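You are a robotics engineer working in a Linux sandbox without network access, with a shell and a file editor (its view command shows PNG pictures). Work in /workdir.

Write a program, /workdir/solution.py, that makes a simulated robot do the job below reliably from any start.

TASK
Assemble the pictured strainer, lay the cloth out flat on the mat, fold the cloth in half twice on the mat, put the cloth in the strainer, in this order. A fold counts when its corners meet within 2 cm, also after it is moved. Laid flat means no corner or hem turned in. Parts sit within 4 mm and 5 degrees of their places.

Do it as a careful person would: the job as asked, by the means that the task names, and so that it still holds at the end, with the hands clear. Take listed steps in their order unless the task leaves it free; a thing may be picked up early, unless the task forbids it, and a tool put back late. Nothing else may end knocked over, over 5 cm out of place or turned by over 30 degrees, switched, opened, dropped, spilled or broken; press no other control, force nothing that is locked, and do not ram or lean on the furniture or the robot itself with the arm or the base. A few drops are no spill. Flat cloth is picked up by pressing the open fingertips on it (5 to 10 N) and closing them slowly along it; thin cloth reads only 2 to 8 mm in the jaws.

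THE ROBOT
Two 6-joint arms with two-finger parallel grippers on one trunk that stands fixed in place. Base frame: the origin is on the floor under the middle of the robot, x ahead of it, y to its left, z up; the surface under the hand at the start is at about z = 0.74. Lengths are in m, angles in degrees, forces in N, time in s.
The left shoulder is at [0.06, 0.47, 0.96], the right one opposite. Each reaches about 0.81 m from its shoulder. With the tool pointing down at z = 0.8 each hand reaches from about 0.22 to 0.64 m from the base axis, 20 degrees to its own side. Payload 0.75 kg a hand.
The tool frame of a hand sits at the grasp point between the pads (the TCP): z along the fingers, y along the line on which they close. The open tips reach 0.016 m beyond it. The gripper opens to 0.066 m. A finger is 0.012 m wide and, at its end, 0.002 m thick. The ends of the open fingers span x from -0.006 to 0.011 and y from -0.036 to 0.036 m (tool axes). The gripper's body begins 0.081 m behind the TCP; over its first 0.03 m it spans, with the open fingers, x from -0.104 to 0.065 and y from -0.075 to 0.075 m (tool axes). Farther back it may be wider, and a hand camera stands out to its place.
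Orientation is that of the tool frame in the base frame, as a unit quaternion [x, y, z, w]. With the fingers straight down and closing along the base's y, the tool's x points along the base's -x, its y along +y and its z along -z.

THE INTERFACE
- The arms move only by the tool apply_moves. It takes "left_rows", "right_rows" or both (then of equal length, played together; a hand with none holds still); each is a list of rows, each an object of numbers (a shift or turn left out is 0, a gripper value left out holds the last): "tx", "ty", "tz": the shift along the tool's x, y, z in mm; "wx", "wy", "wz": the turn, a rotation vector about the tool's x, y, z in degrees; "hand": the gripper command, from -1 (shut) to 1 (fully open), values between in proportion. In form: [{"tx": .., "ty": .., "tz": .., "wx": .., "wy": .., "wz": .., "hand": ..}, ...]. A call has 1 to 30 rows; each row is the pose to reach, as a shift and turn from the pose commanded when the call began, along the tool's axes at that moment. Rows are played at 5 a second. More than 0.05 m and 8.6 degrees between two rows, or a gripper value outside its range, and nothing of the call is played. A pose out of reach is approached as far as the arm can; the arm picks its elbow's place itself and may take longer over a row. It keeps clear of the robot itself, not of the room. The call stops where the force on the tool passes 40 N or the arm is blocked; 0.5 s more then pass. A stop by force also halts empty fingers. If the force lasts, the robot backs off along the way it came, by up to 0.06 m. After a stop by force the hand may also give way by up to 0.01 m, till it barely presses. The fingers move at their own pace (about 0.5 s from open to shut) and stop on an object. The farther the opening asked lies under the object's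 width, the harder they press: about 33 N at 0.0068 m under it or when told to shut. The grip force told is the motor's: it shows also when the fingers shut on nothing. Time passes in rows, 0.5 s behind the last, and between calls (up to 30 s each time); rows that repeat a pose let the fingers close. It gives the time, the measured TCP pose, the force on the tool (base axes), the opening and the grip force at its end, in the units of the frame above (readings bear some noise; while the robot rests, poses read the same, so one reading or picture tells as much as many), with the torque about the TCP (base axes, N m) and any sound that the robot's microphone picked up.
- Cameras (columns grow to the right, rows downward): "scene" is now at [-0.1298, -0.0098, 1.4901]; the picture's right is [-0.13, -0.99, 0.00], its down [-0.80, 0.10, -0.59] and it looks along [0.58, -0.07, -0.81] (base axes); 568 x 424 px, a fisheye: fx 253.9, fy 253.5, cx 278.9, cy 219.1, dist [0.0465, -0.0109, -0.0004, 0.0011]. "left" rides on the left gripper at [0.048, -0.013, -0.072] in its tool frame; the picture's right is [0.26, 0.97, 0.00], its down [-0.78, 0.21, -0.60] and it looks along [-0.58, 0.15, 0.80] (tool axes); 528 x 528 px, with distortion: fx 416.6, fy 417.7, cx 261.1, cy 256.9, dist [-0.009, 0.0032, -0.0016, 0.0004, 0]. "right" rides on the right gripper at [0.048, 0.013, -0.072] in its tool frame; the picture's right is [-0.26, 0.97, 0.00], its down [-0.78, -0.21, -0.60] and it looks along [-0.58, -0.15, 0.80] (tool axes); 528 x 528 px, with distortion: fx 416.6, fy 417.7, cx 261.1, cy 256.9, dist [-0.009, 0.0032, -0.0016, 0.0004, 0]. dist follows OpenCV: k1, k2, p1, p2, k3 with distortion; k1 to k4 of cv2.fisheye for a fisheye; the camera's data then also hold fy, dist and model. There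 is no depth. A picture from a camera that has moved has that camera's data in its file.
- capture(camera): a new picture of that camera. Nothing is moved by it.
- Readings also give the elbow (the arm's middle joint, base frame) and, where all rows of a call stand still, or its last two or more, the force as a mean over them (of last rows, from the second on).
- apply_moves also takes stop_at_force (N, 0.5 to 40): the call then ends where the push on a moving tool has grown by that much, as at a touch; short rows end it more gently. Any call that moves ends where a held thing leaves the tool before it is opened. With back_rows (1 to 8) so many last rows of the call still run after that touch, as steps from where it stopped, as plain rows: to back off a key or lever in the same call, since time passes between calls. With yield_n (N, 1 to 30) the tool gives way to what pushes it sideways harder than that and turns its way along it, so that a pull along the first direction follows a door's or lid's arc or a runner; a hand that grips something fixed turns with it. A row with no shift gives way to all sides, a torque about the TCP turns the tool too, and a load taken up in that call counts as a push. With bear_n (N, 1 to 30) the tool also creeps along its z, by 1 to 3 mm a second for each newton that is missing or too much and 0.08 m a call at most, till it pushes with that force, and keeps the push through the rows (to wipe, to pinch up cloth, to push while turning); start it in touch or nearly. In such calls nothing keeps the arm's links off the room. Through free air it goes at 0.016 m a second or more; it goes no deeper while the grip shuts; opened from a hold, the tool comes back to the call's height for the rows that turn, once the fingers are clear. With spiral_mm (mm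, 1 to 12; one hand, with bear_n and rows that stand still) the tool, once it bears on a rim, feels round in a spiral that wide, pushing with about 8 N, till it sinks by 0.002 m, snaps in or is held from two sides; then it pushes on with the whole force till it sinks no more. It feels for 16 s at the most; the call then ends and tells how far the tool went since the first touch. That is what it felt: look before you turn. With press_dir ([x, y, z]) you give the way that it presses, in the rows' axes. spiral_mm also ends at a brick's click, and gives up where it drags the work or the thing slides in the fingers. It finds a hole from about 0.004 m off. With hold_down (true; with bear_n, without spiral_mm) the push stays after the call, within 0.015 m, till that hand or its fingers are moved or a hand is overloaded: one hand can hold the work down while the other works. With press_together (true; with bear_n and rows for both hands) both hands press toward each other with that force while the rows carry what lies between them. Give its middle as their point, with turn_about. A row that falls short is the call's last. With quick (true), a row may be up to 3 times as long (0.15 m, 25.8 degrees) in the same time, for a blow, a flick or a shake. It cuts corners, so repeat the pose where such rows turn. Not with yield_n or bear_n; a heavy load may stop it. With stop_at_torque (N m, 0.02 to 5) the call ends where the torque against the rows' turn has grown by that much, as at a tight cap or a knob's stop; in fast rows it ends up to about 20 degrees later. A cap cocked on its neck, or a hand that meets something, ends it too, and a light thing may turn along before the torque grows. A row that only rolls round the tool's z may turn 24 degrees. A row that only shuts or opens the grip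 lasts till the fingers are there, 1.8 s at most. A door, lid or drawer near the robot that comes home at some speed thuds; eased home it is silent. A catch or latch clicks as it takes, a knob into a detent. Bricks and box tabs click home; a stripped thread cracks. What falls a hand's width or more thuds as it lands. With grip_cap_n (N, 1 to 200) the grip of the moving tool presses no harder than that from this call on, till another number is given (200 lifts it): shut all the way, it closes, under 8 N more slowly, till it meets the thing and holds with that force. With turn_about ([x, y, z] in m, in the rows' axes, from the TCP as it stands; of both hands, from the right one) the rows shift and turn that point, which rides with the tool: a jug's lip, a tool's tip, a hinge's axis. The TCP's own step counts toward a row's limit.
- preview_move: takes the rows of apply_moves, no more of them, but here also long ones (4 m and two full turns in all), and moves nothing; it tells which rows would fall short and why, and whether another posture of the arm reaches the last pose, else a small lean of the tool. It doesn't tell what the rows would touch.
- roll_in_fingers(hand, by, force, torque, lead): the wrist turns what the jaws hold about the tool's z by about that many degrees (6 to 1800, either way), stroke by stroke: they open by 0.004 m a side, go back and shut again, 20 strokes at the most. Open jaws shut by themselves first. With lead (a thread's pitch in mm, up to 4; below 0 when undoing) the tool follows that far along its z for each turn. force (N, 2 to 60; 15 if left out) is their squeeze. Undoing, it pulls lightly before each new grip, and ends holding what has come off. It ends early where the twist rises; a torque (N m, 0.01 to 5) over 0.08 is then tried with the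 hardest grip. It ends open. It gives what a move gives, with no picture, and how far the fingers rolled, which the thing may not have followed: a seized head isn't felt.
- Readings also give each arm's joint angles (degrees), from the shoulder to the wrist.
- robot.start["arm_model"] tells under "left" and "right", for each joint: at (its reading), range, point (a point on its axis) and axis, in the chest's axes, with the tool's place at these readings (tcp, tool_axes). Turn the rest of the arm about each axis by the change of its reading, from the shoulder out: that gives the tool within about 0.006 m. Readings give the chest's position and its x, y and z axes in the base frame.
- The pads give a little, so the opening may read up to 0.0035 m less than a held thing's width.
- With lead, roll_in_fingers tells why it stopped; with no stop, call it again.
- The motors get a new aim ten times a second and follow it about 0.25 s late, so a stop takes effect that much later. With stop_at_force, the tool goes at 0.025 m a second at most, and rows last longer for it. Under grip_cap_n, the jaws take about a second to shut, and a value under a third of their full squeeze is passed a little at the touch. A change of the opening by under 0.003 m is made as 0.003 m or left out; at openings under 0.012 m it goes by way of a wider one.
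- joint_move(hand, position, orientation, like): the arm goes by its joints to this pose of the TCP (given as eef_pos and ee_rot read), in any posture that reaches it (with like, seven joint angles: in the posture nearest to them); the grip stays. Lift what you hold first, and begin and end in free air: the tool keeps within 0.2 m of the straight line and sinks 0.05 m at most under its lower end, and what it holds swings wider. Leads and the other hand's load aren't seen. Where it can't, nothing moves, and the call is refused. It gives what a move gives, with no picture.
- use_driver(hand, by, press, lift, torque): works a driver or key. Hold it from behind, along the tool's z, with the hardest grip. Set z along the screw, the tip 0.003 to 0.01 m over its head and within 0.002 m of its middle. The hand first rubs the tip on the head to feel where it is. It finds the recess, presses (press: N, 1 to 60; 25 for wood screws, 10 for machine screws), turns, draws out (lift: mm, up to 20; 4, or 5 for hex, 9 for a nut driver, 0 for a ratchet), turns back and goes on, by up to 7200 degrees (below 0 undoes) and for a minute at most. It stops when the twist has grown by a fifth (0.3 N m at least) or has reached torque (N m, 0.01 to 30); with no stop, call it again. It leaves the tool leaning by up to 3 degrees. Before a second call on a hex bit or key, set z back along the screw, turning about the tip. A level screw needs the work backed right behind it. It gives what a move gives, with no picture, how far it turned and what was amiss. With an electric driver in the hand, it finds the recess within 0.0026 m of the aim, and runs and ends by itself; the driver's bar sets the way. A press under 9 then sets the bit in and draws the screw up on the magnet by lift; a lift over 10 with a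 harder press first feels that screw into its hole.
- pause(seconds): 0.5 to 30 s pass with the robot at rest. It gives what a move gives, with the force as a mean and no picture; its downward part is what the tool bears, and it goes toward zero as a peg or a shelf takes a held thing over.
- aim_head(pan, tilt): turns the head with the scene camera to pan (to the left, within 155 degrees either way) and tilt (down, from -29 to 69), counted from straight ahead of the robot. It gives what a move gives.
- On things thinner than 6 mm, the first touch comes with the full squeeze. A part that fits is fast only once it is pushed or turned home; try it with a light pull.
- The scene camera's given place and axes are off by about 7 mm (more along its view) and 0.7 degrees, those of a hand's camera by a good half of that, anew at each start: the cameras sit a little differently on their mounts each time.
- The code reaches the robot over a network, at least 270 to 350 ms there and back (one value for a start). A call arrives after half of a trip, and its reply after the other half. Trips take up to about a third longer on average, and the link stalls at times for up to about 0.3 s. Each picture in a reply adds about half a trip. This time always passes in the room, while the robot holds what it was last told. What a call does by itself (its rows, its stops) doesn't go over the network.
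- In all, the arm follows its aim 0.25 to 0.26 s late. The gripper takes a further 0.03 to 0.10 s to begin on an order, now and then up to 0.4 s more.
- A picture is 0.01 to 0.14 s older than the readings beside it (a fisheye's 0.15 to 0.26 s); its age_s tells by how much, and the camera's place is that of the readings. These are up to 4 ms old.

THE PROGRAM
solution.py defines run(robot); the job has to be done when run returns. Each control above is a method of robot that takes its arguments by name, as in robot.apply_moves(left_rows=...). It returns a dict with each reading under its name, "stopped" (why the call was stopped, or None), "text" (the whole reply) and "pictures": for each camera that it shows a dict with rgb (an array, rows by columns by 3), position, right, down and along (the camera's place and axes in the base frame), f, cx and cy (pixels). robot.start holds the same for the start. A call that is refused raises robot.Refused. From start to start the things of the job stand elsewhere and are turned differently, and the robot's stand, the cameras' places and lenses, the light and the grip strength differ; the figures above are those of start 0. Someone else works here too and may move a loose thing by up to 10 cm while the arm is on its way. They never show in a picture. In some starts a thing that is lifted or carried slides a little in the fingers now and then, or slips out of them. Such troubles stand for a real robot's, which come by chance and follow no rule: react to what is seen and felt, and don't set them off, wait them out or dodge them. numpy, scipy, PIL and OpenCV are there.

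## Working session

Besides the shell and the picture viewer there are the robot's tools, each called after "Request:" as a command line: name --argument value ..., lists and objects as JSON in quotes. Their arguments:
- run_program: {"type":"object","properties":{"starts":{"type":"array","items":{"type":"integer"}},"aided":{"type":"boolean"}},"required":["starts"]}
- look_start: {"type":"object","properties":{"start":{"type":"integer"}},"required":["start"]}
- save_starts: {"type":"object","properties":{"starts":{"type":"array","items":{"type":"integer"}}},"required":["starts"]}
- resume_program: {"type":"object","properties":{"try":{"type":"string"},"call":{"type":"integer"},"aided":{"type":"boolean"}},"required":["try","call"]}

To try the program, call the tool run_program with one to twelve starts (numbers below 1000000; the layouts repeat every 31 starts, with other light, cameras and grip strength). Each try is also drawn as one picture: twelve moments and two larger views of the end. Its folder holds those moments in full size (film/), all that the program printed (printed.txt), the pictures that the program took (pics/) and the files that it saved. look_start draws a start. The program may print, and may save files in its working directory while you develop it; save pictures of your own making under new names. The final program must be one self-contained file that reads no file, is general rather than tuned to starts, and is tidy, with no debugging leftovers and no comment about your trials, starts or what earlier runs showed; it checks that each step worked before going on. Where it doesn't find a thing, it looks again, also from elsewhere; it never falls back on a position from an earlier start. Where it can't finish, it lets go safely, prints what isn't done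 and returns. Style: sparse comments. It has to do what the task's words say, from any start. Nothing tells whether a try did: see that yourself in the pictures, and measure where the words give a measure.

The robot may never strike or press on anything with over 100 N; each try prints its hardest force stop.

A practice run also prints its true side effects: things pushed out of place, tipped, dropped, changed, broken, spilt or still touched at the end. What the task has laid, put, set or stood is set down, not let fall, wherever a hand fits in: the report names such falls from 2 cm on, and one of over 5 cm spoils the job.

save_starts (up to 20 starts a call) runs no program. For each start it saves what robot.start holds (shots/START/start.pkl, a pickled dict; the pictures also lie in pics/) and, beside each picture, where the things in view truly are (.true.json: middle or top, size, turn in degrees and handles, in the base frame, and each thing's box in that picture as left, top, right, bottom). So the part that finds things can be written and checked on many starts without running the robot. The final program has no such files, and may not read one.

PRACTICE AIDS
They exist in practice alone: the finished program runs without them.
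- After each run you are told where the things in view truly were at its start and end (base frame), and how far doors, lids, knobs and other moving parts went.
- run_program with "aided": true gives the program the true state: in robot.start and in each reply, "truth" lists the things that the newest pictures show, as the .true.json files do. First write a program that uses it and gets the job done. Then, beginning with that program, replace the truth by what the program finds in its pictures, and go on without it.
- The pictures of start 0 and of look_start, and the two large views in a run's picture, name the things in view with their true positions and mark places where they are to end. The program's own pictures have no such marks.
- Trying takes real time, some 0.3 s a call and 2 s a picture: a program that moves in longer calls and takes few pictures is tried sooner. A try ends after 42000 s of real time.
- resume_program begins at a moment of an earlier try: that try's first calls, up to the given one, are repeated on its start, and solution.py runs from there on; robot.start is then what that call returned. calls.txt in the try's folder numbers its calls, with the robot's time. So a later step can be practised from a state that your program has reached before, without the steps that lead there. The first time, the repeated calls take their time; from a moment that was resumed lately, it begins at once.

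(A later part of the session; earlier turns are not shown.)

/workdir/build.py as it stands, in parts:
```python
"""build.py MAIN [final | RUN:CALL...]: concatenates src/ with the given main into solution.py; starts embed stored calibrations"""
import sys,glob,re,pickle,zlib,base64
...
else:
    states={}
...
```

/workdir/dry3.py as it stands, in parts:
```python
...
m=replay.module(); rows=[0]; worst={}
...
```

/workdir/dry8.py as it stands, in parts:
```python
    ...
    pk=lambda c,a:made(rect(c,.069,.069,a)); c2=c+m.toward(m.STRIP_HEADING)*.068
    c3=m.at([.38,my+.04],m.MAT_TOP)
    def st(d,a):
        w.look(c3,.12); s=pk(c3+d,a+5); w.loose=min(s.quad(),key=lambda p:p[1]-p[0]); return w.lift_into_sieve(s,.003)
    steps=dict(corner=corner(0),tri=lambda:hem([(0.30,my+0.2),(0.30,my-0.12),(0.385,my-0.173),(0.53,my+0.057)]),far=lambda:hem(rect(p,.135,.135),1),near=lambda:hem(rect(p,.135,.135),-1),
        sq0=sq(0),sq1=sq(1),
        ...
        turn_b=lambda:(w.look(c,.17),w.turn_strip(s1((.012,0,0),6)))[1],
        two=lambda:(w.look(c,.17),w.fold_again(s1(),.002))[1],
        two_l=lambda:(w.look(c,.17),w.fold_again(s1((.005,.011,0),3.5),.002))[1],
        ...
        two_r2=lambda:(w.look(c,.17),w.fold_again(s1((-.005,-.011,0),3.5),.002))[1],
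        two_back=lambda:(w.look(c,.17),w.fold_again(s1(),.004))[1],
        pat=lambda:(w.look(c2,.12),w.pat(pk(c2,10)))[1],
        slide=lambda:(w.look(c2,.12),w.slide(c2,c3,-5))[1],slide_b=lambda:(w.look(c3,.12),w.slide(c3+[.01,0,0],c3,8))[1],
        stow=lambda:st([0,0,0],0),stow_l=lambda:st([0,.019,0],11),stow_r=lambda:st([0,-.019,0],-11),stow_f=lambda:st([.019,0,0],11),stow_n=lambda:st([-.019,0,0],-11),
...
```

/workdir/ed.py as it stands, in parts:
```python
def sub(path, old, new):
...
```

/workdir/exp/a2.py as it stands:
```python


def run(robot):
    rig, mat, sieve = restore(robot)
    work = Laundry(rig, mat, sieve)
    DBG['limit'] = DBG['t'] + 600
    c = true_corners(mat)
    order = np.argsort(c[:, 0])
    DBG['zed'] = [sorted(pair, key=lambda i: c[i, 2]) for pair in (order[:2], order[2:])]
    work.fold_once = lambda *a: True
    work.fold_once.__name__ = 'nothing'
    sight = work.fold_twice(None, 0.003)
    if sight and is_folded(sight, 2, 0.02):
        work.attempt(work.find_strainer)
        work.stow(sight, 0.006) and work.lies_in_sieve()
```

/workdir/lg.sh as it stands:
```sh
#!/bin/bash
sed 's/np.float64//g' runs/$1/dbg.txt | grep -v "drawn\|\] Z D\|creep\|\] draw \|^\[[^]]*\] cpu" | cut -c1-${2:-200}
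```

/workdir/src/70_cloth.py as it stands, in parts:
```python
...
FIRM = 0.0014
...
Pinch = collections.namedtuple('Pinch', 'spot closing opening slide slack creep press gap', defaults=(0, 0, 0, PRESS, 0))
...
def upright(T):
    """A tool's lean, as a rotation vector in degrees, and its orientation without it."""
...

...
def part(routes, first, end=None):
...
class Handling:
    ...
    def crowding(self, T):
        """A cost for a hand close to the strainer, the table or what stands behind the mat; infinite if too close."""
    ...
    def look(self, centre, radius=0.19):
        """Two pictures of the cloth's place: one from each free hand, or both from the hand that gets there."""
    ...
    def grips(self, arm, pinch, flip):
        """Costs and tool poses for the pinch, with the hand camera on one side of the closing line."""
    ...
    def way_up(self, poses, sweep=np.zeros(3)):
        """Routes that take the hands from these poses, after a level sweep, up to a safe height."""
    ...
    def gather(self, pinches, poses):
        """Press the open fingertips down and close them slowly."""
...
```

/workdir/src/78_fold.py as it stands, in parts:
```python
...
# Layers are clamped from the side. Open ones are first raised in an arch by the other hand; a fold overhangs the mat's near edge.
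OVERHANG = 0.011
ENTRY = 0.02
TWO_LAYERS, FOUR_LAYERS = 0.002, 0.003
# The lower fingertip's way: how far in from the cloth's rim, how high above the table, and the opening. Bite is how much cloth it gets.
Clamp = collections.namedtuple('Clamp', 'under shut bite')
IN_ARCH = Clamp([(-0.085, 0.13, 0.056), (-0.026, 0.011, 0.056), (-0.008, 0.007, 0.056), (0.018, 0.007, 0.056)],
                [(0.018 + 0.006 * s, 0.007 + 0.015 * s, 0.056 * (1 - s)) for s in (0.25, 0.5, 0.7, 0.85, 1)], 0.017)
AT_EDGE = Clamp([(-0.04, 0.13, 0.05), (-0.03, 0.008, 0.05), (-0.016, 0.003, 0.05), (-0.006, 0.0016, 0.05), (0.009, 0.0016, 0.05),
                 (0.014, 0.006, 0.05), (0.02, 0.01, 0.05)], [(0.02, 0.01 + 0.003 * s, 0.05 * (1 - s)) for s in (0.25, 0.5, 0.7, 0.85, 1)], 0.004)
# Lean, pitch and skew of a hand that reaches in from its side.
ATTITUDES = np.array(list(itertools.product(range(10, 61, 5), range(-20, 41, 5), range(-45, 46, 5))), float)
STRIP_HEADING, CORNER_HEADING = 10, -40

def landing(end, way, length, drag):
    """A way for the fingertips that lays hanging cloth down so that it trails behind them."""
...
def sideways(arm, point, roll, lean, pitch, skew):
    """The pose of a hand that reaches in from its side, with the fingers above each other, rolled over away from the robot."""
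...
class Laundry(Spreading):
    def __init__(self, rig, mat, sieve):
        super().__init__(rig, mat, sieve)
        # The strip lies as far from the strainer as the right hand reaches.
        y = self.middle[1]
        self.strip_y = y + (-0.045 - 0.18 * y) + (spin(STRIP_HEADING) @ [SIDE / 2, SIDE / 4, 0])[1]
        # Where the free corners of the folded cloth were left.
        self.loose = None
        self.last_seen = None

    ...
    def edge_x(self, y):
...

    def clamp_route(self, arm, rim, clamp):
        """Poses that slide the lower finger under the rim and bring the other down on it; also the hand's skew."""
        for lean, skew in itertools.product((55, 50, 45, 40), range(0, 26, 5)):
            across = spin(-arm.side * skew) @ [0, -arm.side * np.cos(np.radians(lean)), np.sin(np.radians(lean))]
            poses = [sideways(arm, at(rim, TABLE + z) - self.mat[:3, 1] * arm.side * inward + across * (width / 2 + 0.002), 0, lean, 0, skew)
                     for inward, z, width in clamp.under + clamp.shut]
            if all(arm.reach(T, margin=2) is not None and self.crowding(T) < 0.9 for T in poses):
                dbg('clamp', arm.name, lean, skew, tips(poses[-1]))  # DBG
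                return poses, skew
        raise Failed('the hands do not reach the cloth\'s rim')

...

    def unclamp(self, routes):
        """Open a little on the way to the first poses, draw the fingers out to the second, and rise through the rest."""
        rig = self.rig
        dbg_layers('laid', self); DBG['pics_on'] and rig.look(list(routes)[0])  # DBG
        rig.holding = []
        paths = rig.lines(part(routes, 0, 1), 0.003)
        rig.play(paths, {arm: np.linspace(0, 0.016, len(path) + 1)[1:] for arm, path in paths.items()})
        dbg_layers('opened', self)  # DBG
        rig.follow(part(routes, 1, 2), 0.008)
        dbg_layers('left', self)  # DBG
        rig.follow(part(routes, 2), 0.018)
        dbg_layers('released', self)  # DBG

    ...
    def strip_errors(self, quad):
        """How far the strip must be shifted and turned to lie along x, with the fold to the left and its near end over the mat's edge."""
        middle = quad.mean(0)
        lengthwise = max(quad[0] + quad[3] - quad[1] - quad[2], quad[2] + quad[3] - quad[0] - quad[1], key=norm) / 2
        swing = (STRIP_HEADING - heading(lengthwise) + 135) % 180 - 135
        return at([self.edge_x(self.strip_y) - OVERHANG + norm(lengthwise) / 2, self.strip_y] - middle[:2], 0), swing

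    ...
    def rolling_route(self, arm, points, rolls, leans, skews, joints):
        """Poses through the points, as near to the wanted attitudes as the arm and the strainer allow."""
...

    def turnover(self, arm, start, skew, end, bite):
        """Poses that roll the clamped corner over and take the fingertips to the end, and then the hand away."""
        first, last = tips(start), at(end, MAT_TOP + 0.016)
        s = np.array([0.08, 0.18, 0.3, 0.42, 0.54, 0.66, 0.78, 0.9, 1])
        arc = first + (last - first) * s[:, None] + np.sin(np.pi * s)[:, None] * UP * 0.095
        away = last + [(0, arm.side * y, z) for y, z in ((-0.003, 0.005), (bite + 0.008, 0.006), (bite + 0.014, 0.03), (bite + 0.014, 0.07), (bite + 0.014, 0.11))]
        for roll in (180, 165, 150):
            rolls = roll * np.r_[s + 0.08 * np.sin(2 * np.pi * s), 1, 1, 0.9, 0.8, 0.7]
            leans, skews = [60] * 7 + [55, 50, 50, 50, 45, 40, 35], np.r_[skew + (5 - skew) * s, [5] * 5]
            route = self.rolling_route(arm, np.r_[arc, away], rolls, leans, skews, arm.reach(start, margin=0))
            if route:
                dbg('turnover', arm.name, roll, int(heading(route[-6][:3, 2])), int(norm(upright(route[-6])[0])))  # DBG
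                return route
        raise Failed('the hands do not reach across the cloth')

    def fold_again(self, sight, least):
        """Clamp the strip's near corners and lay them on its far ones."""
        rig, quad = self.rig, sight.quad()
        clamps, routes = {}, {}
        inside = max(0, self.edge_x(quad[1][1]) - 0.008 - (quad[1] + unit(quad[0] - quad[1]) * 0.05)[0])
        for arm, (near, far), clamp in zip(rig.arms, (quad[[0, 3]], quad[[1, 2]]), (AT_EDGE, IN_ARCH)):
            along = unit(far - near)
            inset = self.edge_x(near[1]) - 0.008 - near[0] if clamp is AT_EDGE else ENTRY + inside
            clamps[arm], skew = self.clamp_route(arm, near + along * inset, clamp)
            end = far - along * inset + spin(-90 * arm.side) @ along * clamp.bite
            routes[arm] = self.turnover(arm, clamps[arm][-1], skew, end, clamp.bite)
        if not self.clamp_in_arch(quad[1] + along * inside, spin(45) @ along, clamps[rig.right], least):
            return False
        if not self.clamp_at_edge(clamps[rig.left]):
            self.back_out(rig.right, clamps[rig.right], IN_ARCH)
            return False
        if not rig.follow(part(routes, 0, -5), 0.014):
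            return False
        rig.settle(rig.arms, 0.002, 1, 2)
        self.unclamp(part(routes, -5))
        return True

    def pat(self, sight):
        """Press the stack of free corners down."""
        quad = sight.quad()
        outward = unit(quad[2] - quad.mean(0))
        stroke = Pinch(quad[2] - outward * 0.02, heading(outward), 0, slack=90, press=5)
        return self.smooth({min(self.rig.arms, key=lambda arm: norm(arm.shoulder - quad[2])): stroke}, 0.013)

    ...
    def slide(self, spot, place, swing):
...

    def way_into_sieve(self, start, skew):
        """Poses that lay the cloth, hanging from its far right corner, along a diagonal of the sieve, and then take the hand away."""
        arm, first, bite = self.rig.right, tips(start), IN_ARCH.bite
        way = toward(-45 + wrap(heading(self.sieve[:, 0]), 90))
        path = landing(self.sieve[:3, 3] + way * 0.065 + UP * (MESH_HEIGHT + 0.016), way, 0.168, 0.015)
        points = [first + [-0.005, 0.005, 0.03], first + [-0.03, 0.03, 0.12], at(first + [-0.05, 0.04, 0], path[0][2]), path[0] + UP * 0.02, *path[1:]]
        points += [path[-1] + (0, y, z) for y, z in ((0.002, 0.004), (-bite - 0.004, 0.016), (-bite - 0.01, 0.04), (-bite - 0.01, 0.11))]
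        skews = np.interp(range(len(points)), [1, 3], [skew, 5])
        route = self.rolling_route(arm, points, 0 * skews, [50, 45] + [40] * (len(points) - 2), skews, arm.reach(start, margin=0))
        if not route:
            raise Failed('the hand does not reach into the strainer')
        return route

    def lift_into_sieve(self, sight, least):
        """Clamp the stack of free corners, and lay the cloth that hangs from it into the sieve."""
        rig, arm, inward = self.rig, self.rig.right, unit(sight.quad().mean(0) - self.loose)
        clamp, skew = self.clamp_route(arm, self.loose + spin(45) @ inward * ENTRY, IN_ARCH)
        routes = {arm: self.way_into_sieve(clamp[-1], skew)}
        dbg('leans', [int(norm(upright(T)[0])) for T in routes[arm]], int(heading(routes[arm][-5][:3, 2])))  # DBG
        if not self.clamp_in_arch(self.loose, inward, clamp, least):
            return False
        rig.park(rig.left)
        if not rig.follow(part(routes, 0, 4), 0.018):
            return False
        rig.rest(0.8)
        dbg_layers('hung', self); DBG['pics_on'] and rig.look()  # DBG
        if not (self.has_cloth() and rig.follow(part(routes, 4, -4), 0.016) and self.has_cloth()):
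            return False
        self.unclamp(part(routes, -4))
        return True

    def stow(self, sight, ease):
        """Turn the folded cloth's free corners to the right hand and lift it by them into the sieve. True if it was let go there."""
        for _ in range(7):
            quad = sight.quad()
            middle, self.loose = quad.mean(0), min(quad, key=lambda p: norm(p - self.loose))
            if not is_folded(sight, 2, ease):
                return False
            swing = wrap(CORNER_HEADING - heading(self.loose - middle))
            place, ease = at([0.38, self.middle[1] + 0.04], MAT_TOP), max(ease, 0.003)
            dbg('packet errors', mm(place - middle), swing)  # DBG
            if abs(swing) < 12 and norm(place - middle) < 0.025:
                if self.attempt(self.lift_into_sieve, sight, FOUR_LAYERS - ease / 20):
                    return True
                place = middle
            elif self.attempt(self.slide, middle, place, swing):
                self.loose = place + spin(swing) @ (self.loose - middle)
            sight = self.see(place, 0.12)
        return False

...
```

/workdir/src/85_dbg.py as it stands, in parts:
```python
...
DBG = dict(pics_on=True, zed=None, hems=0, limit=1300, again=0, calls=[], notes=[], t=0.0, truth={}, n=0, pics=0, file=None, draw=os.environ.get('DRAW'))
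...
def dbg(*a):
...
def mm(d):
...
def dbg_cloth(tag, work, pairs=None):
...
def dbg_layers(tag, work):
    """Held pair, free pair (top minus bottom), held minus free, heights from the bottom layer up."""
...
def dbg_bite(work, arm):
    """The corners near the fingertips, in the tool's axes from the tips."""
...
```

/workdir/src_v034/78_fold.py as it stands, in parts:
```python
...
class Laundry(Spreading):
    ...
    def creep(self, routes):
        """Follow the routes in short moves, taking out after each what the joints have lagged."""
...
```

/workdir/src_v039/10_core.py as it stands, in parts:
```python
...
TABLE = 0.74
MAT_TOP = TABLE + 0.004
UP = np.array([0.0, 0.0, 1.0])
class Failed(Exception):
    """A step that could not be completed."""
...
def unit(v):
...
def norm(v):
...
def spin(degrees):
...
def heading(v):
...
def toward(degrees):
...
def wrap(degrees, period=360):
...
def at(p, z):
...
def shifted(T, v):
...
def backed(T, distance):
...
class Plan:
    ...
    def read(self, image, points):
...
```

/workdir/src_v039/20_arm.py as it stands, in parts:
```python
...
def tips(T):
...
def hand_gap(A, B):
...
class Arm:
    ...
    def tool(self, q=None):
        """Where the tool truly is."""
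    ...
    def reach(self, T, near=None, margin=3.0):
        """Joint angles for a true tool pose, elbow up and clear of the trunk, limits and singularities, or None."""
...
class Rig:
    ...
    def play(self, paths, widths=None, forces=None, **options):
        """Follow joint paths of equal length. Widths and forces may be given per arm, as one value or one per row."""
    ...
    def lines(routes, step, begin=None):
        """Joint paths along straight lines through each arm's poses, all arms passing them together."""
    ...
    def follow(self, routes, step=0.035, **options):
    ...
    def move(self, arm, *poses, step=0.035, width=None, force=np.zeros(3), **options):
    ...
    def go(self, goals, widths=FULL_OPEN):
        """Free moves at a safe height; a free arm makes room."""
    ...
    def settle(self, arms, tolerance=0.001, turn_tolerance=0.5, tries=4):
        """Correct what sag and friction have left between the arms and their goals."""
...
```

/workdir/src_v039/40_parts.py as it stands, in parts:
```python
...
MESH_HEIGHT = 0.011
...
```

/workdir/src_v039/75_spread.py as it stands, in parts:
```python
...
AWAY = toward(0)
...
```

```bash
cd /workdir && cp -r src src_v041 && python3 - <<'EOF'
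from ed import sub
f='78_fold.py'
sub(f,'''OVERHANG = 0.011
ENTRY = 0.02
''','''OVERHANG = 0.004
''')
sub(f,'''IN_ARCH = Clamp([(-0.085, 0.13, 0.056), (-0.026, 0.011, 0.056), (-0.008, 0.007, 0.056), (0.018, 0.007, 0.056)],
                [(0.018 + 0.006 * s, 0.007 + 0.015 * s, 0.056 * (1 - s)) for s in (0.25, 0.5, 0.7, 0.85, 1)], 0.017)
AT_EDGE = Clamp([(-0.04, 0.13, 0.05), (-0.03, 0.008, 0.05), (-0.016, 0.003, 0.05), (-0.006, 0.0016, 0.05), (0.009, 0.0016, 0.05),
                 (0.014, 0.006, 0.05), (0.02, 0.01, 0.05)], [(0.02, 0.01 + 0.003 * s, 0.05 * (1 - s)) for s in (0.25, 0.5, 0.7, 0.85, 1)], 0.004)
''','''IN_ARCH = Clamp([(-0.02, 0.011, 0.056), (-0.004, 0.007, 0.056), (0.024, 0.007, 0.056)],
                [(0.024 + 0.01 * s, 0.007 + 0.015 * s, 0.056 * (1 - s)) for s in (0.25, 0.5, 0.7, 0.85, 1)], 0.013)
AT_EDGE = Clamp([(-0.03, 0.008, 0.05), (-0.016, 0.003, 0.05), (-0.006, 0.0016, 0.05), (0.009, 0.0016, 0.05), (0.014, 0.006, 0.05), (0.02, 0.01, 0.05)],
                [(0.02, 0.01 + 0.003 * s, 0.05 * (1 - s)) for s in (0.25, 0.5, 0.7, 0.85, 1)], 0.004)
''')
sub(f,'STRIP_HEADING, CORNER_HEADING = 10, -40','STRIP_HEADING, CORNER_HEADING = 11, -92')
sub(f,'y + (-0.045 - 0.18 * y) +','y + max(-0.03 - 0.22 * y, -0.05) +')
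s=open('src/'+f).read()
a=s.index('    def clamp_route('); b=s.index('    def unclamp(')
s=s[:a]+'''    def clamp_route(self, arm, rim, inward, clamp, wanted=0):
        """Poses that come down beside the rim, slide the lower finger under it and bring the other down on it; also the hand's skew."""
        for lean, skew in sorted(itertools.product((55, 50, 45, 40), range(0, 31, 5)), key=lambda a: abs(a[1] - wanted) - 3 * a[0]):
            across = spin(-arm.side * skew) @ [0, -arm.side * np.cos(np.radians(lean)), np.sin(np.radians(lean))]
            poses = [sideways(arm, at(rim, TABLE + z) + inward * depth + across * (width / 2 + 0.002), 0, lean, 0, skew)
                     for depth, z, width in clamp.under + clamp.shut]
            poses.insert(0, shifted(poses[0], [0.01, 0.05 * arm.side, 0.12]))
            if all(arm.reach(T, margin=2) is not None and self.crowding(T) < 0.9 for T in poses):
                dbg('clamp', arm.name, lean, skew, tips(poses[-1]))  # DBG
                return poses, skew
        raise Failed('the hands do not reach the cloth\\'s rim')

    def squeeze(self, arm, route, marks):
        path = self.rig.lines({arm: route}, 0.05)[arm]
        return self.rig.play({arm: path}, {arm: np.interp(np.linspace(0, len(marks) - 1, len(path)), range(len(marks)), [mark[2] for mark in marks])})

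    def back_out(self, arm, route, clamp):
        self.rig.holding = [other for other in self.rig.holding if other is not arm]
        self.squeeze(arm, route[-2:len(clamp.under) - 1:-1], clamp.shut[-2::-1] + clamp.under[-1:])
        self.rig.follow({arm: route[len(clamp.under) - 1:0:-1]}, 0.012)

    def clamp(self, arm, route, clamp, least):
        """Clamp the rim from the route's second pose on. A hand that reads less than all layers lets go and backs out again."""
        rig, under = self.rig, len(clamp.under) + 1
        for lift in (0, 0.001, 0.002):
            rig.settle([arm], 0.0015, 0.7, 2)
            if self.creep({arm: [shifted(T, UP * lift) for T in route[2:under]]}):
                dbg_layers('under', self); DBG['pics_on'] and rig.look(arm)  # DBG
                self.squeeze(arm, route[under:], clamp.shut)
                dbg_layers('clamped', self); dbg_bite(self, arm); DBG['pics_on'] and rig.look(arm)  # DBG
                if not rig.stopped and arm.width > least:
                    rig.holding.append(arm)
                    return True
                self.back_out(arm, route, clamp)
                break
            rig.follow({arm: route[1:2]}, 0.012)
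        dbg_layers('backed out', self)  # DBG
        return False

    def clamp_in_arch(self, corner, inward, route, least):
        """The left hand pushes the layers up into an arch that runs to the corner, and the right one clamps them there."""
        rig, left = self.rig, self.rig.left
        pinch = Pinch(corner + inward * 0.045, heading(inward) + 90, 0.056, gap=0.026)
        options = sorted((option for flip in (90, -90) for option in self.grips(left, pinch, flip)), key=lambda option: option[0])
        clear = ((T, self.way_up({left: T})) for _, T, _ in options if T[:3, 2] @ inward < -0.5 and all(hand_gap(T, S) > 0.004 for S in route[1:]))
        T, above = next(((T, above[left]) for T, above in clear if above), (None, None))
        if T is None:
            raise Failed('the hands do not reach the cloth\\'s corner')
        dbg('arch', int(norm(upright(T)[0])), np.round(T[:3, 0], 1), min(hand_gap(T, S) for S in route[1:]))  # DBG
        rig.go({left: above[-1], rig.right: route[0]}, {left: pinch.opening, rig.right: IN_ARCH.under[0][2]})
        done = rig.follow({left: [backed(T, 0.016)], rig.right: route[1:2]}, 0.022) and self.gather({left: pinch}, {left: T})
        dbg_layers('arched', self); DBG['pics_on'] and rig.look(rig.right)  # DBG
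        done = done and self.clamp(rig.right, route, IN_ARCH, least)
        rig.move(left, shifted(left.tool(), UP * 0.002), width=pinch.gap + 0.008)
        rig.follow({left: [backed(T, 0.04), above[-1]]}, 0.02)
        if not done:
            rig.follow({rig.right: route[:1]}, 0.02)
        dbg_layers('handed', self)  # DBG
        return done

    def clamp_at_edge(self, route):
        rig, left = self.rig, self.rig.left
        rig.go({left: route[0]}, AT_EDGE.under[0][2])
        for deeper in (0, 0.007, 0.014):
            poses = [shifted(T, -self.mat[:3, 1] * deeper) for T in route]
            if rig.follow({left: poses[1:2]}, 0.02) and self.clamp(left, poses, AT_EDGE, FIRM):
                return True
        rig.follow({left: route[:1]}, 0.02)
        return False

'''+s[b:]
a=s.index('    def fold_again('); b=s.index('        if not self.clamp_at_edge(')
s=s[:a]+'''    def fold_again(self, sight, least):
        """Clamp the strip's near corners and lay them on its far ones."""
        rig, quad = self.rig, sight.quad()
        fold, rim = unit(quad[3] - quad[0]), unit(quad[2] - quad[1])
        inset = self.edge_x(quad[0][1]) - 0.008 - quad[0][0]
        inward = spin(45) @ rim
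        closed = self.clamp_route(rig.left, quad[0] + fold * inset, -self.mat[:3, 1], AT_EDGE)
        arched = self.clamp_route(rig.right, quad[1], inward, IN_ARCH, 20)
        clamps = {rig.left: closed[0], rig.right: arched[0]}
        routes = {rig.left: self.turnover(rig.left, *closed, quad[3] - fold * inset + spin(-90) @ fold * AT_EDGE.bite, AT_EDGE.bite),
                  rig.right: self.turnover(rig.right, *arched, quad[2] + (spin(90) @ rim - rim) * IN_ARCH.bite, IN_ARCH.bite)}
        if not self.clamp_in_arch(quad[1], inward, clamps[rig.right], least):
            return False
'''+s[b:]
s=s.replace('def turnover(self, arm, start, skew, end, bite):','def turnover(self, arm, clamp, skew, end, bite):')
s=s.replace('first, last = tips(start), at(end, MAT_TOP + 0.016)','first, last = tips(clamp[-1]), at(end, MAT_TOP + 0.016)')
s=s.replace('''            leans, skews = [60] * 7 + [55, 50, 50, 50, 45, 40, 35], np.r_[skew + (5 - skew) * s, [5] * 5]
            route = self.rolling_route(arm, np.r_[arc, away], rolls, leans, skews, arm.reach(start, margin=0))''','''            leans, skews = [60] * 7 + [55, 50, 50, 50, 45, 40, 35], skew - 2 * (skew + STRIP_HEADING * arm.side) * np.r_[s, [1] * 5]
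            route = self.rolling_route(arm, np.r_[arc, away], rolls, leans, skews, arm.reach(clamp[-1], margin=0))''')
a=s.index('    def way_into_sieve('); b=s.index('        dbg(\'leans\'')
s=s[:a]+'''    def way_into_sieve(self, start, skew):
        """Poses that lay the cloth, hanging from its corner, along a diagonal of the sieve, and then take the hand away."""
        arm, first = self.rig.right, tips(start)
        way = toward(-45 + wrap(heading(self.sieve[:, 0]), 90))
        path = landing(self.sieve[:3, 3] + way * 0.068 + UP * (MESH_HEIGHT + 0.016), way, 0.17, 0.015)
        points = [first + [0, 0.005, 0.03], first + [0, 0.04, 0.12], at(first + [0, 0.06, 0], path[0][2]), path[0] + UP * 0.02, *path[1:]]
        points += [path[-1] + way * out + UP * z for out, z in ((-0.002, 0.004), (0.024, 0.018), (0.03, 0.04), (0.03, 0.11))]
        skews = np.interp(range(len(points)), [1, 3], [skew, 45])
        route = self.rolling_route(arm, points, 0 * skews, [50, 45] + [40] * (len(points) - 2), skews, arm.reach(start, margin=0))
        if not route:
            raise Failed('the hand does not reach into the strainer')
        return route

    def lift_into_sieve(self, sight, least):
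        """Clamp the stack of free corners, and lay the cloth that hangs from it into the sieve."""
        rig, arm, inward = self.rig, self.rig.right, unit(sight.quad().mean(0) - self.loose)
        clamp, skew = self.clamp_route(arm, self.loose, inward, IN_ARCH)
        routes = {arm: self.way_into_sieve(clamp[-1], skew)}
'''+s[b:]
s=s.replace('at([0.38, self.middle[1] + 0.04], MAT_TOP)','at([0.39, self.middle[1] + 0.072], MAT_TOP)')
open('src/'+f,'w').write(s)
s=open('dry8.py').read()
s=s.replace("c3=m.at([.38,my+.04],m.MAT_TOP)","c3=m.at([.39,my+.072],m.MAT_TOP)").replace("s=pk(c3+d,a+5); w.loose=min(s.quad(),key=lambda p:p[1]-p[0])","s=pk(c3+d,a+43); w.loose=min(s.quad(),key=lambda p:p[1])").replace("w.slide(c2,c3,-5)","w.slide(c2,c3,-58)")
open('dry8.py','w').write(s)
EOF
python3 build.py src/90_main.py && python3 dry8.py two stow slide pat turn 2>&1 | cut -c1-150; grep -h "arch\|clamp \|turnover\|=====" /tmp/dbg.txt | grep -A5 "two$" | cut -c1-120
```

```text
-0.05 turn True rows 70 cpu 7.9 {'jump': 0.161, 'gap': 0.011}
-0.05 turn_2 True rows 69 cpu 8.4 {'jump': 0.195, 'gap': 0.011}
-0.05 turn_3 True rows 78 cpu 8.2 {'jump': 0.195, 'gap': 0.011}
-0.05 turn_b True rows 54 cpu 4.7 {'jump': 0.153, 'gap': 0.009}
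-0.05 two True rows 153 cpu 0.7 {'jump': 0.201, 'gap': 0.008}
-0.05 two_l True rows 168 cpu 0.7 {'jump': 0.153, 'gap': 0.004}
-0.05 two_r True rows 169 cpu 0.7 {'jump': 0.154, 'gap': 0.006}
-0.05 two_r2 True rows 167 cpu 0.7 {'jump': 0.161, 'gap': 0.004}
-0.05 two_back False rows 98 cpu 0.6 {'jump': 0.151, 'gap': 0.008}
-0.05 pat True rows 57 cpu 0.6 {'jump': 0.219, 'gap': 0.013}
-0.05 slide True rows 84 cpu 0.6 {'jump': 0.128, 'gap': 0.014}
-0.05 slide_b True rows 44 cpu 0.5 {'jump': 0.131, 'gap': 0.403}
-0.05 stow True rows 145 cpu 0.6 {'jump': 0.146, 'gap': 0.014}
-0.05 stow_l True rows 151 cpu 0.6 {'jump': 0.161, 'gap': 0.013}
-0.05 stow_r True rows 149 cpu 0.6 {'jump': 0.144, 'gap': 0.013}
-0.05 stow_f True rows 150 cpu 0.6 {'jump': 0.139, 'gap': 0.013}
-0.05 stow_n True rows 150 cpu 0.6 {'jump': 0.153, 'gap': 0.013}
0 turn True rows 75 cpu 7.7 {'jump': 0.183, 'gap': 0.011}
0 turn_2 True rows 71 cpu 7.8 {'jump': 0.221, 'gap': 0.011}
0 turn_3 True rows 79 cpu 7.2 {'jump': 0.188, 'gap': 0.011}
0 turn_b True rows 55 cpu 4.8 {'jump': 0.186, 'gap': 0.012}
0 two True rows 150 cpu 0.7 {'jump': 0.186, 'gap': 0.008}
0 two_l True rows 169 cpu 0.8 {'jump': 0.186, 'gap': 0.004}
0 two_r True rows 171 cpu 0.7 {'jump': 0.186, 'gap': 0.006}
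0 two_r2 True rows 168 cpu 0.7 {'jump': 0.186, 'gap': 0.004}
0 two_back False rows 99 cpu 0.6 {'jump': 0.186, 'gap': 0.008}
0 pat True rows 62 cpu 0.7 {'jump': 0.167, 'gap': 0.055}
0 slide True rows 51 cpu 0.4 {'jump': 0.116, 'gap': 0.444}
0 slide_b True rows 32 cpu 0.5 {'jump': 0.244, 'gap': 0.429}
0 stow True rows 142 cpu 0.6 {'jump': 0.244, 'gap': 0.014}
0 stow_l True rows 145 cpu 0.6 {'jump': 0.244, 'gap': 0.013}
0 stow_r True rows 145 cpu 0.6 {'jump': 0.244, 'gap': 0.013}
0 stow_f True rows 146 cpu 0.6 {'jump': 0.244, 'gap': 0.013}
0 stow_n True rows 145 cpu 0.6 {'jump': 0.244, 'gap': 0.013}
0.05 turn True rows 73 cpu 6.9 {'jump': 0.204, 'gap': 0.011}
0.05 turn_2 True rows 72 cpu 6.7 {'jump': 0.248, 'gap': 0.011}
0.05 turn_3 True rows 79 cpu 7.0 {'jump': 0.244, 'gap': 0.011}
0.05 turn_b True rows 54 cpu 4.2 {'jump': 0.18, 'gap': 0.009}
0.05 two True rows 152 cpu 0.9 {'jump': 0.185, 'gap': 0.008}
0.05 two_l FAILED the hands do not reach across the cloth rows 26 cpu 1.6 {'jump': 0.099, 'gap': 0.012}
0.05 two_r True rows 143 cpu 0.7 {'jump': 0.145, 'gap': 0.006}
0.05 two_r2 True rows 158 cpu 0.8 {'jump': 0.2, 'gap': 0.008}
0.05 two_back False rows 97 cpu 0.8 {'jump': 0.147, 'gap': 0.008}
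0.05 pat True rows 67 cpu 0.8 {'jump': 0.118, 'gap': 0.053}
0.05 slide True rows 54 cpu 0.4 {'jump': 0.13, 'gap': 0.488}
0.05 slide_b True rows 33 cpu 0.4 {'jump': 0.194, 'gap': 0.479}
0.05 stow True rows 143 cpu 0.6 {'jump': 0.211, 'gap': 0.014}
0.05 stow_l True rows 143 cpu 0.6 {'jump': 0.23, 'gap': 0.013}
0.05 stow_r True rows 142 cpu 0.5 {'jump': 0.179, 'gap': 0.013}
0.05 stow_f True rows 144 cpu 0.6 {'jump': 0.223, 'gap': 0.013}
0.05 stow_n True rows 144 cpu 0.6 {'jump': 0.198, 'gap': 0.013}
0.1 turn True rows 70 cpu 4.3 {'jump': 0.239, 'gap': 0.012}
0.1 turn_2 True rows 72 cpu 4.4 {'jump': 0.213, 'gap': 0.013}
0.1 turn_3 True rows 76 cpu 4.8 {'jump': 0.207, 'gap': 0.011}
0.1 turn_b True rows 51 cpu 3.1 {'jump': 0.142, 'gap': 0.009}
0.1 two FAILED the hands do not reach across the cloth rows 8 cpu 1.6 {'jump': 0.149, 'gap': 0.009}
0.1 two_l FAILED the hands do not reach across the cloth rows 1 cpu 1.7 {'jump': 0.0, 'gap': 0.029}
0.1 two_r FAILED the hands do not reach across the cloth rows 1 cpu 1.9 {'jump': 0.0, 'gap': 0.029}
0.1 two_r2 FAILED the hands do not reach across the cloth rows 1 cpu 1.8 {'jump': 0.0, 'gap': 0.029}
0.1 two_back FAILED the hands do not reach across the cloth rows 1 cpu 1.8 {'jump': 0.0, 'gap': 0.029}
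0.1 pat True rows 58 cpu 1.2 {'jump': 0.169, 'gap': 0.038}
0.1 slide True rows 55 cpu 0.4 {'jump': 0.138, 'gap': 0.509}
0.1 slide_b True rows 34 cpu 0.4 {'jump': 0.144, 'gap': 0.529}
0.1 stow True rows 143 cpu 0.6 {'jump': 0.187, 'gap': 0.014}
0.1 stow_l True rows 142 cpu 0.6 {'jump': 0.241, 'gap': 0.013}
0.1 stow_r True rows 141 cpu 0.6 {'jump': 0.233, 'gap': 0.013}
0.1 stow_f True rows 140 cpu 0.6 {'jump': 0.216, 'gap': 0.013}
0.1 stow_n True rows 144 cpu 0.6 {'jump': 0.211, 'gap': 0.013}
[0 0s p0] ===== -0.05 two
[0 0s p0] clamp left 55 5 [0.2757 0.0451 0.7546]
[0 0s p0] clamp right 55 20 [ 0.3148 -0.0418  0.7636]
[0 0s p0] turnover left 180 -65 50
[0 0s p0] turnover right 180 90 54
[0 0s p0] arch 36 [ 0.5  0.7 -0.6] 0.008
--
[0 0s p0] ===== 0 two
[0 0s p0] clamp left 55 5 [0.2759 0.0841 0.7546]
[0 0s p0] clamp right 55 20 [ 0.315  -0.0028  0.7636]
[0 0s p0] turnover left 180 -65 50
[0 0s p0] turnover right 180 82 55
[0 0s p0] arch 36 [ 0.5  0.7 -0.6] 0.008
--
[0 0s p0] ===== 0.05 two
[0 0s p0] clamp left 55 0 [0.2761 0.1231 0.7546]
[0 0s p0] clamp right 55 20 [0.3151 0.0362 0.7636]
[0 0s p0] turnover left 180 -70 50
[0 0s p0] turnover right 180 68 54
[0 0s p0] arch 36 [ 0.5  0.7 -0.6] 0.008
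--
[0 0s p0] ===== 0.1 two
[0 0s p0] clamp left 55 0 [0.2762 0.1641 0.7546]
[0 0s p0] clamp right 55 20 [0.3152 0.0772 0.7636]
[0 0s p0] turnover left 180 -70 50
    rig.right: self.turnover(rig.right, *arched, quad[2] + (spin(90) @ rim - rim) * IN_ARCH.bite, IN_ARCH.bite)}
  File "/workdir/solution.py", line 2535, in turnover
```

```bash
cd /workdir && python3 - <<'EOF'
from ed import sub
f='78_fold.py'
sub(f,'OVERHANG = 0.004\n','OVERHANG = 0.021\n')
sub(f,'STRIP_HEADING, CORNER_HEADING = 11, -92','STRIP_HEADING, CORNER_HEADING = 4, -92')
sub(f,'self.edge_x(self.strip_y) - OVERHANG + norm(lengthwise) / 2','self.edge_x(self.strip_y) + 0.001 + norm(lengthwise) / 2')
sub(f,'and its near end over the mat\'s edge','and its near end at the mat\'s edge')
s=open('src/'+f).read()
a=s.index('    def turnover('); b=s.index('    def pat(')
s=s[:a]+'''    def turnover(self, arm, start, skew, corner, along, inset, bite):
        """Poses that roll the clamped corner over and lay it on the far one, and then take the hand away."""
        first, last = tips(start), at(corner - along * inset + spin(-90 * arm.side) @ along * bite, MAT_TOP + 0.016)
        s = np.array([0.08, 0.18, 0.3, 0.42, 0.54, 0.66, 0.78, 0.9, 1])
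        arc = first + (last - first) * s[:, None] + np.sin(np.pi * s)[:, None] * UP * 0.095
        away = last + [(0, arm.side * y, z) for y, z in ((-0.003, 0.005), (bite + 0.008, 0.006), (bite + 0.014, 0.03), (bite + 0.014, 0.07), (bite + 0.014, 0.11))]
        for roll in (180, 165, 150):
            rolls = roll * np.r_[s + 0.08 * np.sin(2 * np.pi * s), 1, 1, 0.9, 0.8, 0.7]
            leans, skews = [60] * 7 + [55, 50, 50, 50, 45, 40, 35], skew - 2 * (skew + heading(along) * arm.side) * np.r_[s, [1] * 5]
            route = self.rolling_route(arm, np.r_[arc, away], rolls, leans, skews, arm.reach(start, margin=0))
            if route:
                dbg('turnover', arm.name, roll, int(heading(route[-6][:3, 2])), int(norm(upright(route[-6])[0])), last)  # DBG
                return route
        raise Failed('the hands do not reach across the cloth')

    def clamp_fold(self, middle, length, skew):
        """While the right hand holds its corner, clamp the other one. Returns the routes that turn both over."""
        rig, sight = self.rig, self.look(middle, 0.17)
        if not sight.found:
            return None
        quad = sight.quad()
        fold, rim = unit(quad[3] - quad[0]), unit(quad[2] - quad[1])
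        near = quad[3] - fold * length
        inset = self.edge_x(near[1]) - 0.008 - near[0]
        dbg('pulled', mm(quad - [self.edge_x(0), self.middle[1], 0])[:, :2].tolist(), inset); dbg_cloth('pulled', self)  # DBG
        route, left_skew = self.clamp_route(rig.left, near + fold * inset, -self.mat[:3, 1], AT_EDGE)
        routes = {rig.left: self.turnover(rig.left, route[-1], left_skew, quad[3], fold, inset, AT_EDGE.bite),
                  rig.right: self.turnover(rig.right, rig.right.tool(rig.right.goal), skew, quad[2], rim, IN_ARCH.bite, IN_ARCH.bite)}
        return routes if inset > 0.002 and self.clamp_at_edge(route) else None

    def fold_again(self, sight, least):
        """Clamp the strip's open near corner, pull the other over the mat's edge and clamp it too, and lay both on the far ones."""
        rig, right, quad, routes = self.rig, self.rig.right, sight.quad(), None
        inward = spin(45) @ unit(quad[2] - quad[1])
        clamp, skew = self.clamp_route(right, quad[1], inward, IN_ARCH, 20)
        if not self.clamp_in_arch(quad[1], inward, clamp, least):
            return False
        pull = -AWAY * max(0, quad[0][0] - self.edge_x(quad[0][1]) + OVERHANG) / 0.8
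        rig.move(right, shifted(clamp[-1], pull), step=0.006)
        with contextlib.suppress(Failed):
            routes = self.clamp_fold(sight.middle + pull, norm(quad[3] - quad[0]), skew)
        if not routes:
            self.back_out(right, [shifted(T, pull) for T in clamp], IN_ARCH)
        if not (routes and rig.follow(part(routes, 0, -5), 0.014)):
            return False
        rig.settle(rig.arms, 0.002, 1, 2)
        self.unclamp(part(routes, -5))
        return True

'''+s[b:]
open('src/'+f,'w').write(s)
s=open('dry8.py').read()
s=s.replace("    steps=dict(","""    def two(d=(0,0,0),a=0,least=.002):
        w.look(c,.17); after=s1(np.array(d)+[-.018,-.005,0],a-2.5); m.Sight=lambda *a,**k:after; return w.fold_again(s1(d,a),least)
    steps=dict(""")
s=s.replace("two=lambda:(w.look(c,.17),w.fold_again(s1(),.002))[1]","two=two")
import re
s=re.sub(r"lambda:\(w.look\(c,.17\),w.fold_again\(s1\((\(.*?\),-?[\d.]+)\),.002\)\)\[1\]",r"lambda:two(\1)",s)
s=s.replace("lambda:(w.look(c,.17),w.fold_again(s1(),.004))[1]","lambda:two(least=.004)")
open('dry8.py','w').write(s)
EOF
python3 build.py src/90_main.py && python3 dry8.py two 2>&1 | cut -c1-150; grep -h "arch\|clamp \|turnover\|=====" /tmp/dbg.txt | grep -A5 "two$" | cut -c1-120
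```

```text
-0.05 two True rows 169 cpu 0.8 {'jump': 0.146, 'gap': 0.005}
-0.05 two_l True rows 182 cpu 0.8 {'jump': 0.143, 'gap': 0.006}
-0.05 two_r True rows 183 cpu 0.9 {'jump': 0.165, 'gap': 0.004}
-0.05 two_r2 True rows 180 cpu 0.8 {'jump': 0.141, 'gap': 0.006}
-0.05 two_back False rows 96 cpu 0.5 {'jump': 0.136, 'gap': 0.005}
0 two True rows 172 cpu 0.8 {'jump': 0.153, 'gap': 0.005}
0 two_l True rows 184 cpu 0.9 {'jump': 0.15, 'gap': 0.006}
0 two_r True rows 187 cpu 0.9 {'jump': 0.168, 'gap': 0.004}
0 two_r2 True rows 183 cpu 0.8 {'jump': 0.162, 'gap': 0.006}
0 two_back False rows 96 cpu 0.6 {'jump': 0.153, 'gap': 0.005}
0.05 two True rows 175 cpu 0.8 {'jump': 0.158, 'gap': 0.005}
0.05 two_l True rows 185 cpu 0.9 {'jump': 0.155, 'gap': 0.006}
0.05 two_r True rows 186 cpu 1.7 {'jump': 0.181, 'gap': 0.004}
0.05 two_r2 True rows 174 cpu 0.9 {'jump': 0.215, 'gap': 0.005}
0.05 two_back False rows 98 cpu 0.5 {'jump': 0.145, 'gap': 0.005}
0.1 two True rows 175 cpu 1.0 {'jump': 0.17, 'gap': 0.005}
0.1 two_l True rows 183 cpu 1.5 {'jump': 0.171, 'gap': 0.006}
0.1 two_r False rows 109 cpu 2.2 {'jump': 0.137, 'gap': 0.004}
0.1 two_r2 True rows 167 cpu 1.1 {'jump': 0.204, 'gap': 0.006}
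0.1 two_back False rows 98 cpu 0.5 {'jump': 0.134, 'gap': 0.005}
[0 0s p0] ===== -0.05 two
[0 0s p0] clamp right 55 20 [ 0.3123 -0.0435  0.7636]
[0 0s p0] arch 36 [ 0.5  0.6 -0.6] 0.0051
[0 0s p0] Z arched [3.5, 3.5]
[0 0s p0] clamp left 55 5 [0.2758 0.0469 0.7546]
[0 0s p0] turnover left 180 -80 50 [0.5297 0.0714 0.76  ]
--
[0 0s p0] ===== 0 two
[0 0s p0] clamp right 55 20 [ 0.3125 -0.0045  0.7636]
[0 0s p0] arch 36 [ 0.5  0.6 -0.6] 0.0051
[0 0s p0] Z arched [3.5, 3.5]
[0 0s p0] clamp left 55 5 [0.276  0.0859 0.7546]
[0 0s p0] turnover left 180 -80 50 [0.5298 0.1104 0.76  ]
--
[0 0s p0] ===== 0.05 two
[0 0s p0] clamp right 55 20 [0.3126 0.0345 0.7636]
[0 0s p0] arch 36 [ 0.5  0.6 -0.6] 0.0051
[0 0s p0] Z arched [3.5, 3.5]
[0 0s p0] clamp left 55 0 [0.2762 0.1249 0.7546]
[0 0s p0] turnover left 180 -85 50 [0.53   0.1494 0.76  ]
--
[0 0s p0] ===== 0.1 two
[0 0s p0] clamp right 55 20 [0.3127 0.0755 0.7636]
[0 0s p0] arch 36 [ 0.5  0.6 -0.6] 0.0051
[0 0s p0] Z arched [3.5, 3.5]
[0 0s p0] clamp left 55 0 [0.2763 0.1659 0.7546]
[0 0s p0] turnover left 180 -85 50 [0.5301 0.1904 0.76  ]
```

```bash
cd /workdir && LEGS=1 python3 dry8.py 0.1 two_r 2>&1 | cut -c1-150; grep -v "creep\|\] Z " /tmp/dbg.txt | cut -c1-140 | tail -42; python3 build.py exp/a2.py 037_start4:384 037_start7:393 037_start15:341 037_start0:423 037_start13:530
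```

```text
0.1 two_r False rows 99 cpu 2.1 {'jump': 0.137, 'gap': 0.004}
[0 0s p0] side left [0.4722 0.1694 0.8194] 126 [60.  0.  5.] [14. 41. 96. 80. 62. 83.]
[0 0s p0] side left [0.5023 0.1704 0.7888] 153 [55.  0.  5.] [ 15.  47.  87.  74.  60. 116.]
[0 0s p0] side left [0.5274 0.1711 0.76  ] 180 [50.  0.  5.] [ 15.  53.  78.  67.  58. 149.]
[0 0s p0] side left [0.5274 0.1681 0.765 ] 180 [50.  0.  5.] [ 15.  52.  78.  67.  58. 150.]
[0 0s p0] side left [0.5274 0.1831 0.766 ] 180 [50.  0.  5.] [ 14.  51.  80.  66.  59. 148.]
[0 0s p0] side left [0.5274 0.1891 0.79  ] 162 [45.  0.  5.] [ 14.  47.  80.  59.  59. 137.]
[0 0s p0] side left [0.5274 0.1891 0.83  ] 144 [40.  0.  5.] [ 16.  41.  79.  51.  60. 129.]
[0 0s p0] side left [0.5274 0.1891 0.87  ] 125 [35.  0.  5.] [ 18.  37.  76.  43.  64. 121.]
[0 0s p0] turnover left 180 -95 50 [0.5274 0.1711 0.76  ]
[0 0s p0] side right [0.304  0.0692 0.787 ] 21 [60.  0. 15.] [ 51.  48.  91.  93.  47. -20.]
[0 0s p0] side right [0.3277 0.0671 0.8139] 45 [60.  0. 15.] [48. 46. 88. 86. 49. 11.]
[0 0s p0] side right [0.3562 0.0646 0.8394] 67 [55. -5. 10.] [49. 41. 84. 67. 41. 56.]
[0 0s p0] side right [0.3847 0.0622 0.8541] 82 [60. -5.  5.] [46. 41. 84. 74. 41. 67.]
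[0 0s p0] side right [0.4131 0.0597 0.8559] 93 [60. -5.  0.] [45. 42. 80. 73. 40. 82.]
[0 0s p0] side right [0.4416 0.0572 0.8445] 106 [ 50.   0. -10.] [ 46.  43.  78.  62.  32. 112.]
[0 0s p0] side right [0.4701 0.0547 0.8214] 126 [ 50.   0. -15.] [ 45.  48.  74.  62.  28. 134.]
[0 0s p0] side right [0.4985 0.0523 0.7897] 153 [ 50.   0. -20.] [ 44.  53.  70.  63.  25. 163.]
[0 0s p0] side right [0.5223 0.0502 0.76  ] 180 [ 55.   0. -25.] [ 43.  59.  68.  88.  20. 166.]
[0 0s p0] side right [0.5223 0.0532 0.765 ] 180 [ 55.   0. -25.] [ 43.  59.  68.  86.  20. 169.]
[0 0s p0] no side pose right [0.5223 0.0292 0.766 ] 180.0
[0 0s p0] side right [0.304  0.0692 0.787 ] 19 [60.  0. 15.] [ 51.  48.  91.  93.  47. -22.]
[0 0s p0] side right [0.3277 0.0671 0.8139] 41 [60.  0. 15.] [48. 46. 88. 86. 49.  7.]
[0 0s p0] side right [0.3562 0.0646 0.8394] 62 [60.  0. 20.] [45. 47. 78. 75. 57. 37.]
[0 0s p0] side right [0.3847 0.0622 0.8541] 75 [55.  0.  5.] [46. 41. 83. 74. 42. 61.]
[0 0s p0] side right [0.4131 0.0597 0.8559] 85 [55.  0.  0.] [45. 42. 81. 73. 40. 74.]
[0 0s p0] side right [0.4416 0.0572 0.8445] 97 [ 50.  -5. -10.] [ 46.  44.  73.  47.  35. 118.]
[0 0s p0] side right [0.4701 0.0547 0.8214] 115 [ 50.  -5. -15.] [ 44.  49.  69.  48.  34. 137.]
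[0 0s p0] side right [0.4985 0.0523 0.7897] 140 [ 45.   0. -20.] [ 44.  54.  65.  44.  28. 169.]
[0 0s p0] side right [0.5223 0.0502 0.76  ] 165 [ 55.   0. -25.] [ 43.  59.  68.  88.  20. 151.]
[0 0s p0] side right [0.5223 0.0532 0.765 ] 165 [ 55.   0. -25.] [ 43.  59.  68.  86.  20. 154.]
[0 0s p0] no side pose right [0.5223 0.0292 0.766 ] 165.0
[0 0s p0] side right [0.304  0.0692 0.787 ] 17 [60.  0. 15.] [ 51.  48.  91.  93.  47. -24.]
[0 0s p0] side right [0.3277 0.0671 0.8139] 37 [60.  0. 15.] [48. 46. 88. 86. 49.  4.]
[0 0s p0] side right [0.3562 0.0646 0.8394] 56 [60. -5. 10.] [48. 41. 88. 80. 41. 32.]
[0 0s p0] side right [0.3847 0.0622 0.8541] 68 [60. -5.  5.] [47. 40. 85. 76. 40. 52.]
[0 0s p0] side right [0.4131 0.0597 0.8559] 78 [60. -5. -5.] [46. 40. 85. 78. 33. 65.]
[0 0s p0] side right [0.4416 0.0572 0.8445] 88 [ 55. -10. -10.] [ 47.  44.  74.  47.  34. 110.]
[0 0s p0] side right [0.4701 0.0547 0.8214] 105 [ 55. -15. -15.] [ 45.  51.  63.  37.  41. 137.]
[0 0s p0] side right [0.4985 0.0523 0.7897] 127 [ 55. -20. -20.] [ 41.  62.  46.  38.  52. 161.]
[0 0s p0] side right [0.5223 0.0502 0.76  ] 150 [ 55.  -5. -25.] [ 41.  60.  64.  72.  26. 152.]
[0 0s p0] side right [0.5223 0.0532 0.765 ] 150 [ 50.   0. -25.] [ 43.  59.  64.  59.  21. 165.]
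[0 0s p0] no side pose right [0.5223 0.0292 0.766 ] 150.0
```

Request:
resume_program --try "037_start15" --call 341 --aided true

```text
start 15: the program ran to its end; ended at 697 s after 24 calls; force stops 0; side effects: none; picture: runs/042_start15/film.png
truly, at the start (base frame, m): bearer rail middle [0.557, -0.347, 0.757], turned -93.0 degrees; bearer rail middle [0.614, -0.312, 0.757], turned -91.0 degrees; bearer rail middle [0.648, -0.32, 0.757], turned -90.0 degrees; strainer middle [0.375, 0.356, 0.758], turned -86.0 degrees; cloth middle [0.566, 0.329, 0.757], its own corners [[0.644, 0.415, 0.741], [0.633, 0.318, 0.746], [0.521, 0.264, 0.741], [0.547, 0.348, 0.784]], 30% lying open; mat top [0.453, 0.0, 0.744], turned 90.0 degrees; strain sieve top [0.375, 0.356, 0.751], turned -86.0 degrees; stoneware dish middle [0.398, -0.325, 0.765], turned -90.0 degrees
truly, at the end (base frame, m): bearer rail middle [0.322, -0.325, 0.791], turned -90.0 degrees; bearer rail middle [0.398, -0.324, 0.791], turned -90.0 degrees; bearer rail middle [0.473, -0.324, 0.791], turned -90.0 degrees; strainer middle [0.398, -0.324, 0.809], turned -90.0 degrees; cloth middle [0.419, 0.046, 0.747], its own corners [[0.561, -0.01, 0.745], [0.553, -0.009, 0.759], [0.283, -0.015, 0.766], [0.286, -0.023, 0.745]], 50% lying open; mat top [0.453, 0.0, 0.744], turned 90.0 degrees; stoneware dish middle [0.398, -0.325, 0.765], turned -90.0 degrees
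```

```bash
cd /workdir && ./lg.sh 042_start15 260 | tail -40
```

```text
[1 660s p0] restored 15
[1 660s p0] STEP nothing
[1 660s p0] DONE run True [65.7, 65.7]
[9 667s p4] Z seen held [-6, 8, 22] free [-7, 0, 14] h-f [-272, -33, 0] h [-20, -25] z [1, 15, 19, -3] most 280 [65.7, 65.7]
[9 667s p4] folded? 1 0.5152 [129. 285. 136. 277.] 0.0069
[9 667s p4] strip errors [31.6 -5.1  0. ] -3.6084
[9 667s p4] STEP turn_strip
[9 667s p4] turn strip [31.6 -5.1  0. ] -3.6084
[20 691s p4] DONE run True [0.0, 0.0]
[24 696s p6] Z seen held [-3, 8, 21] free [-8, 1, 14] h-f [-273, -9, 4] h [6, -19] z [1, 15, 22, 1] most 278 [65.4, 65.7]
[24 696s p6] folded? 1 0.5198 [130. 282. 136. 275.] 0.0193
```

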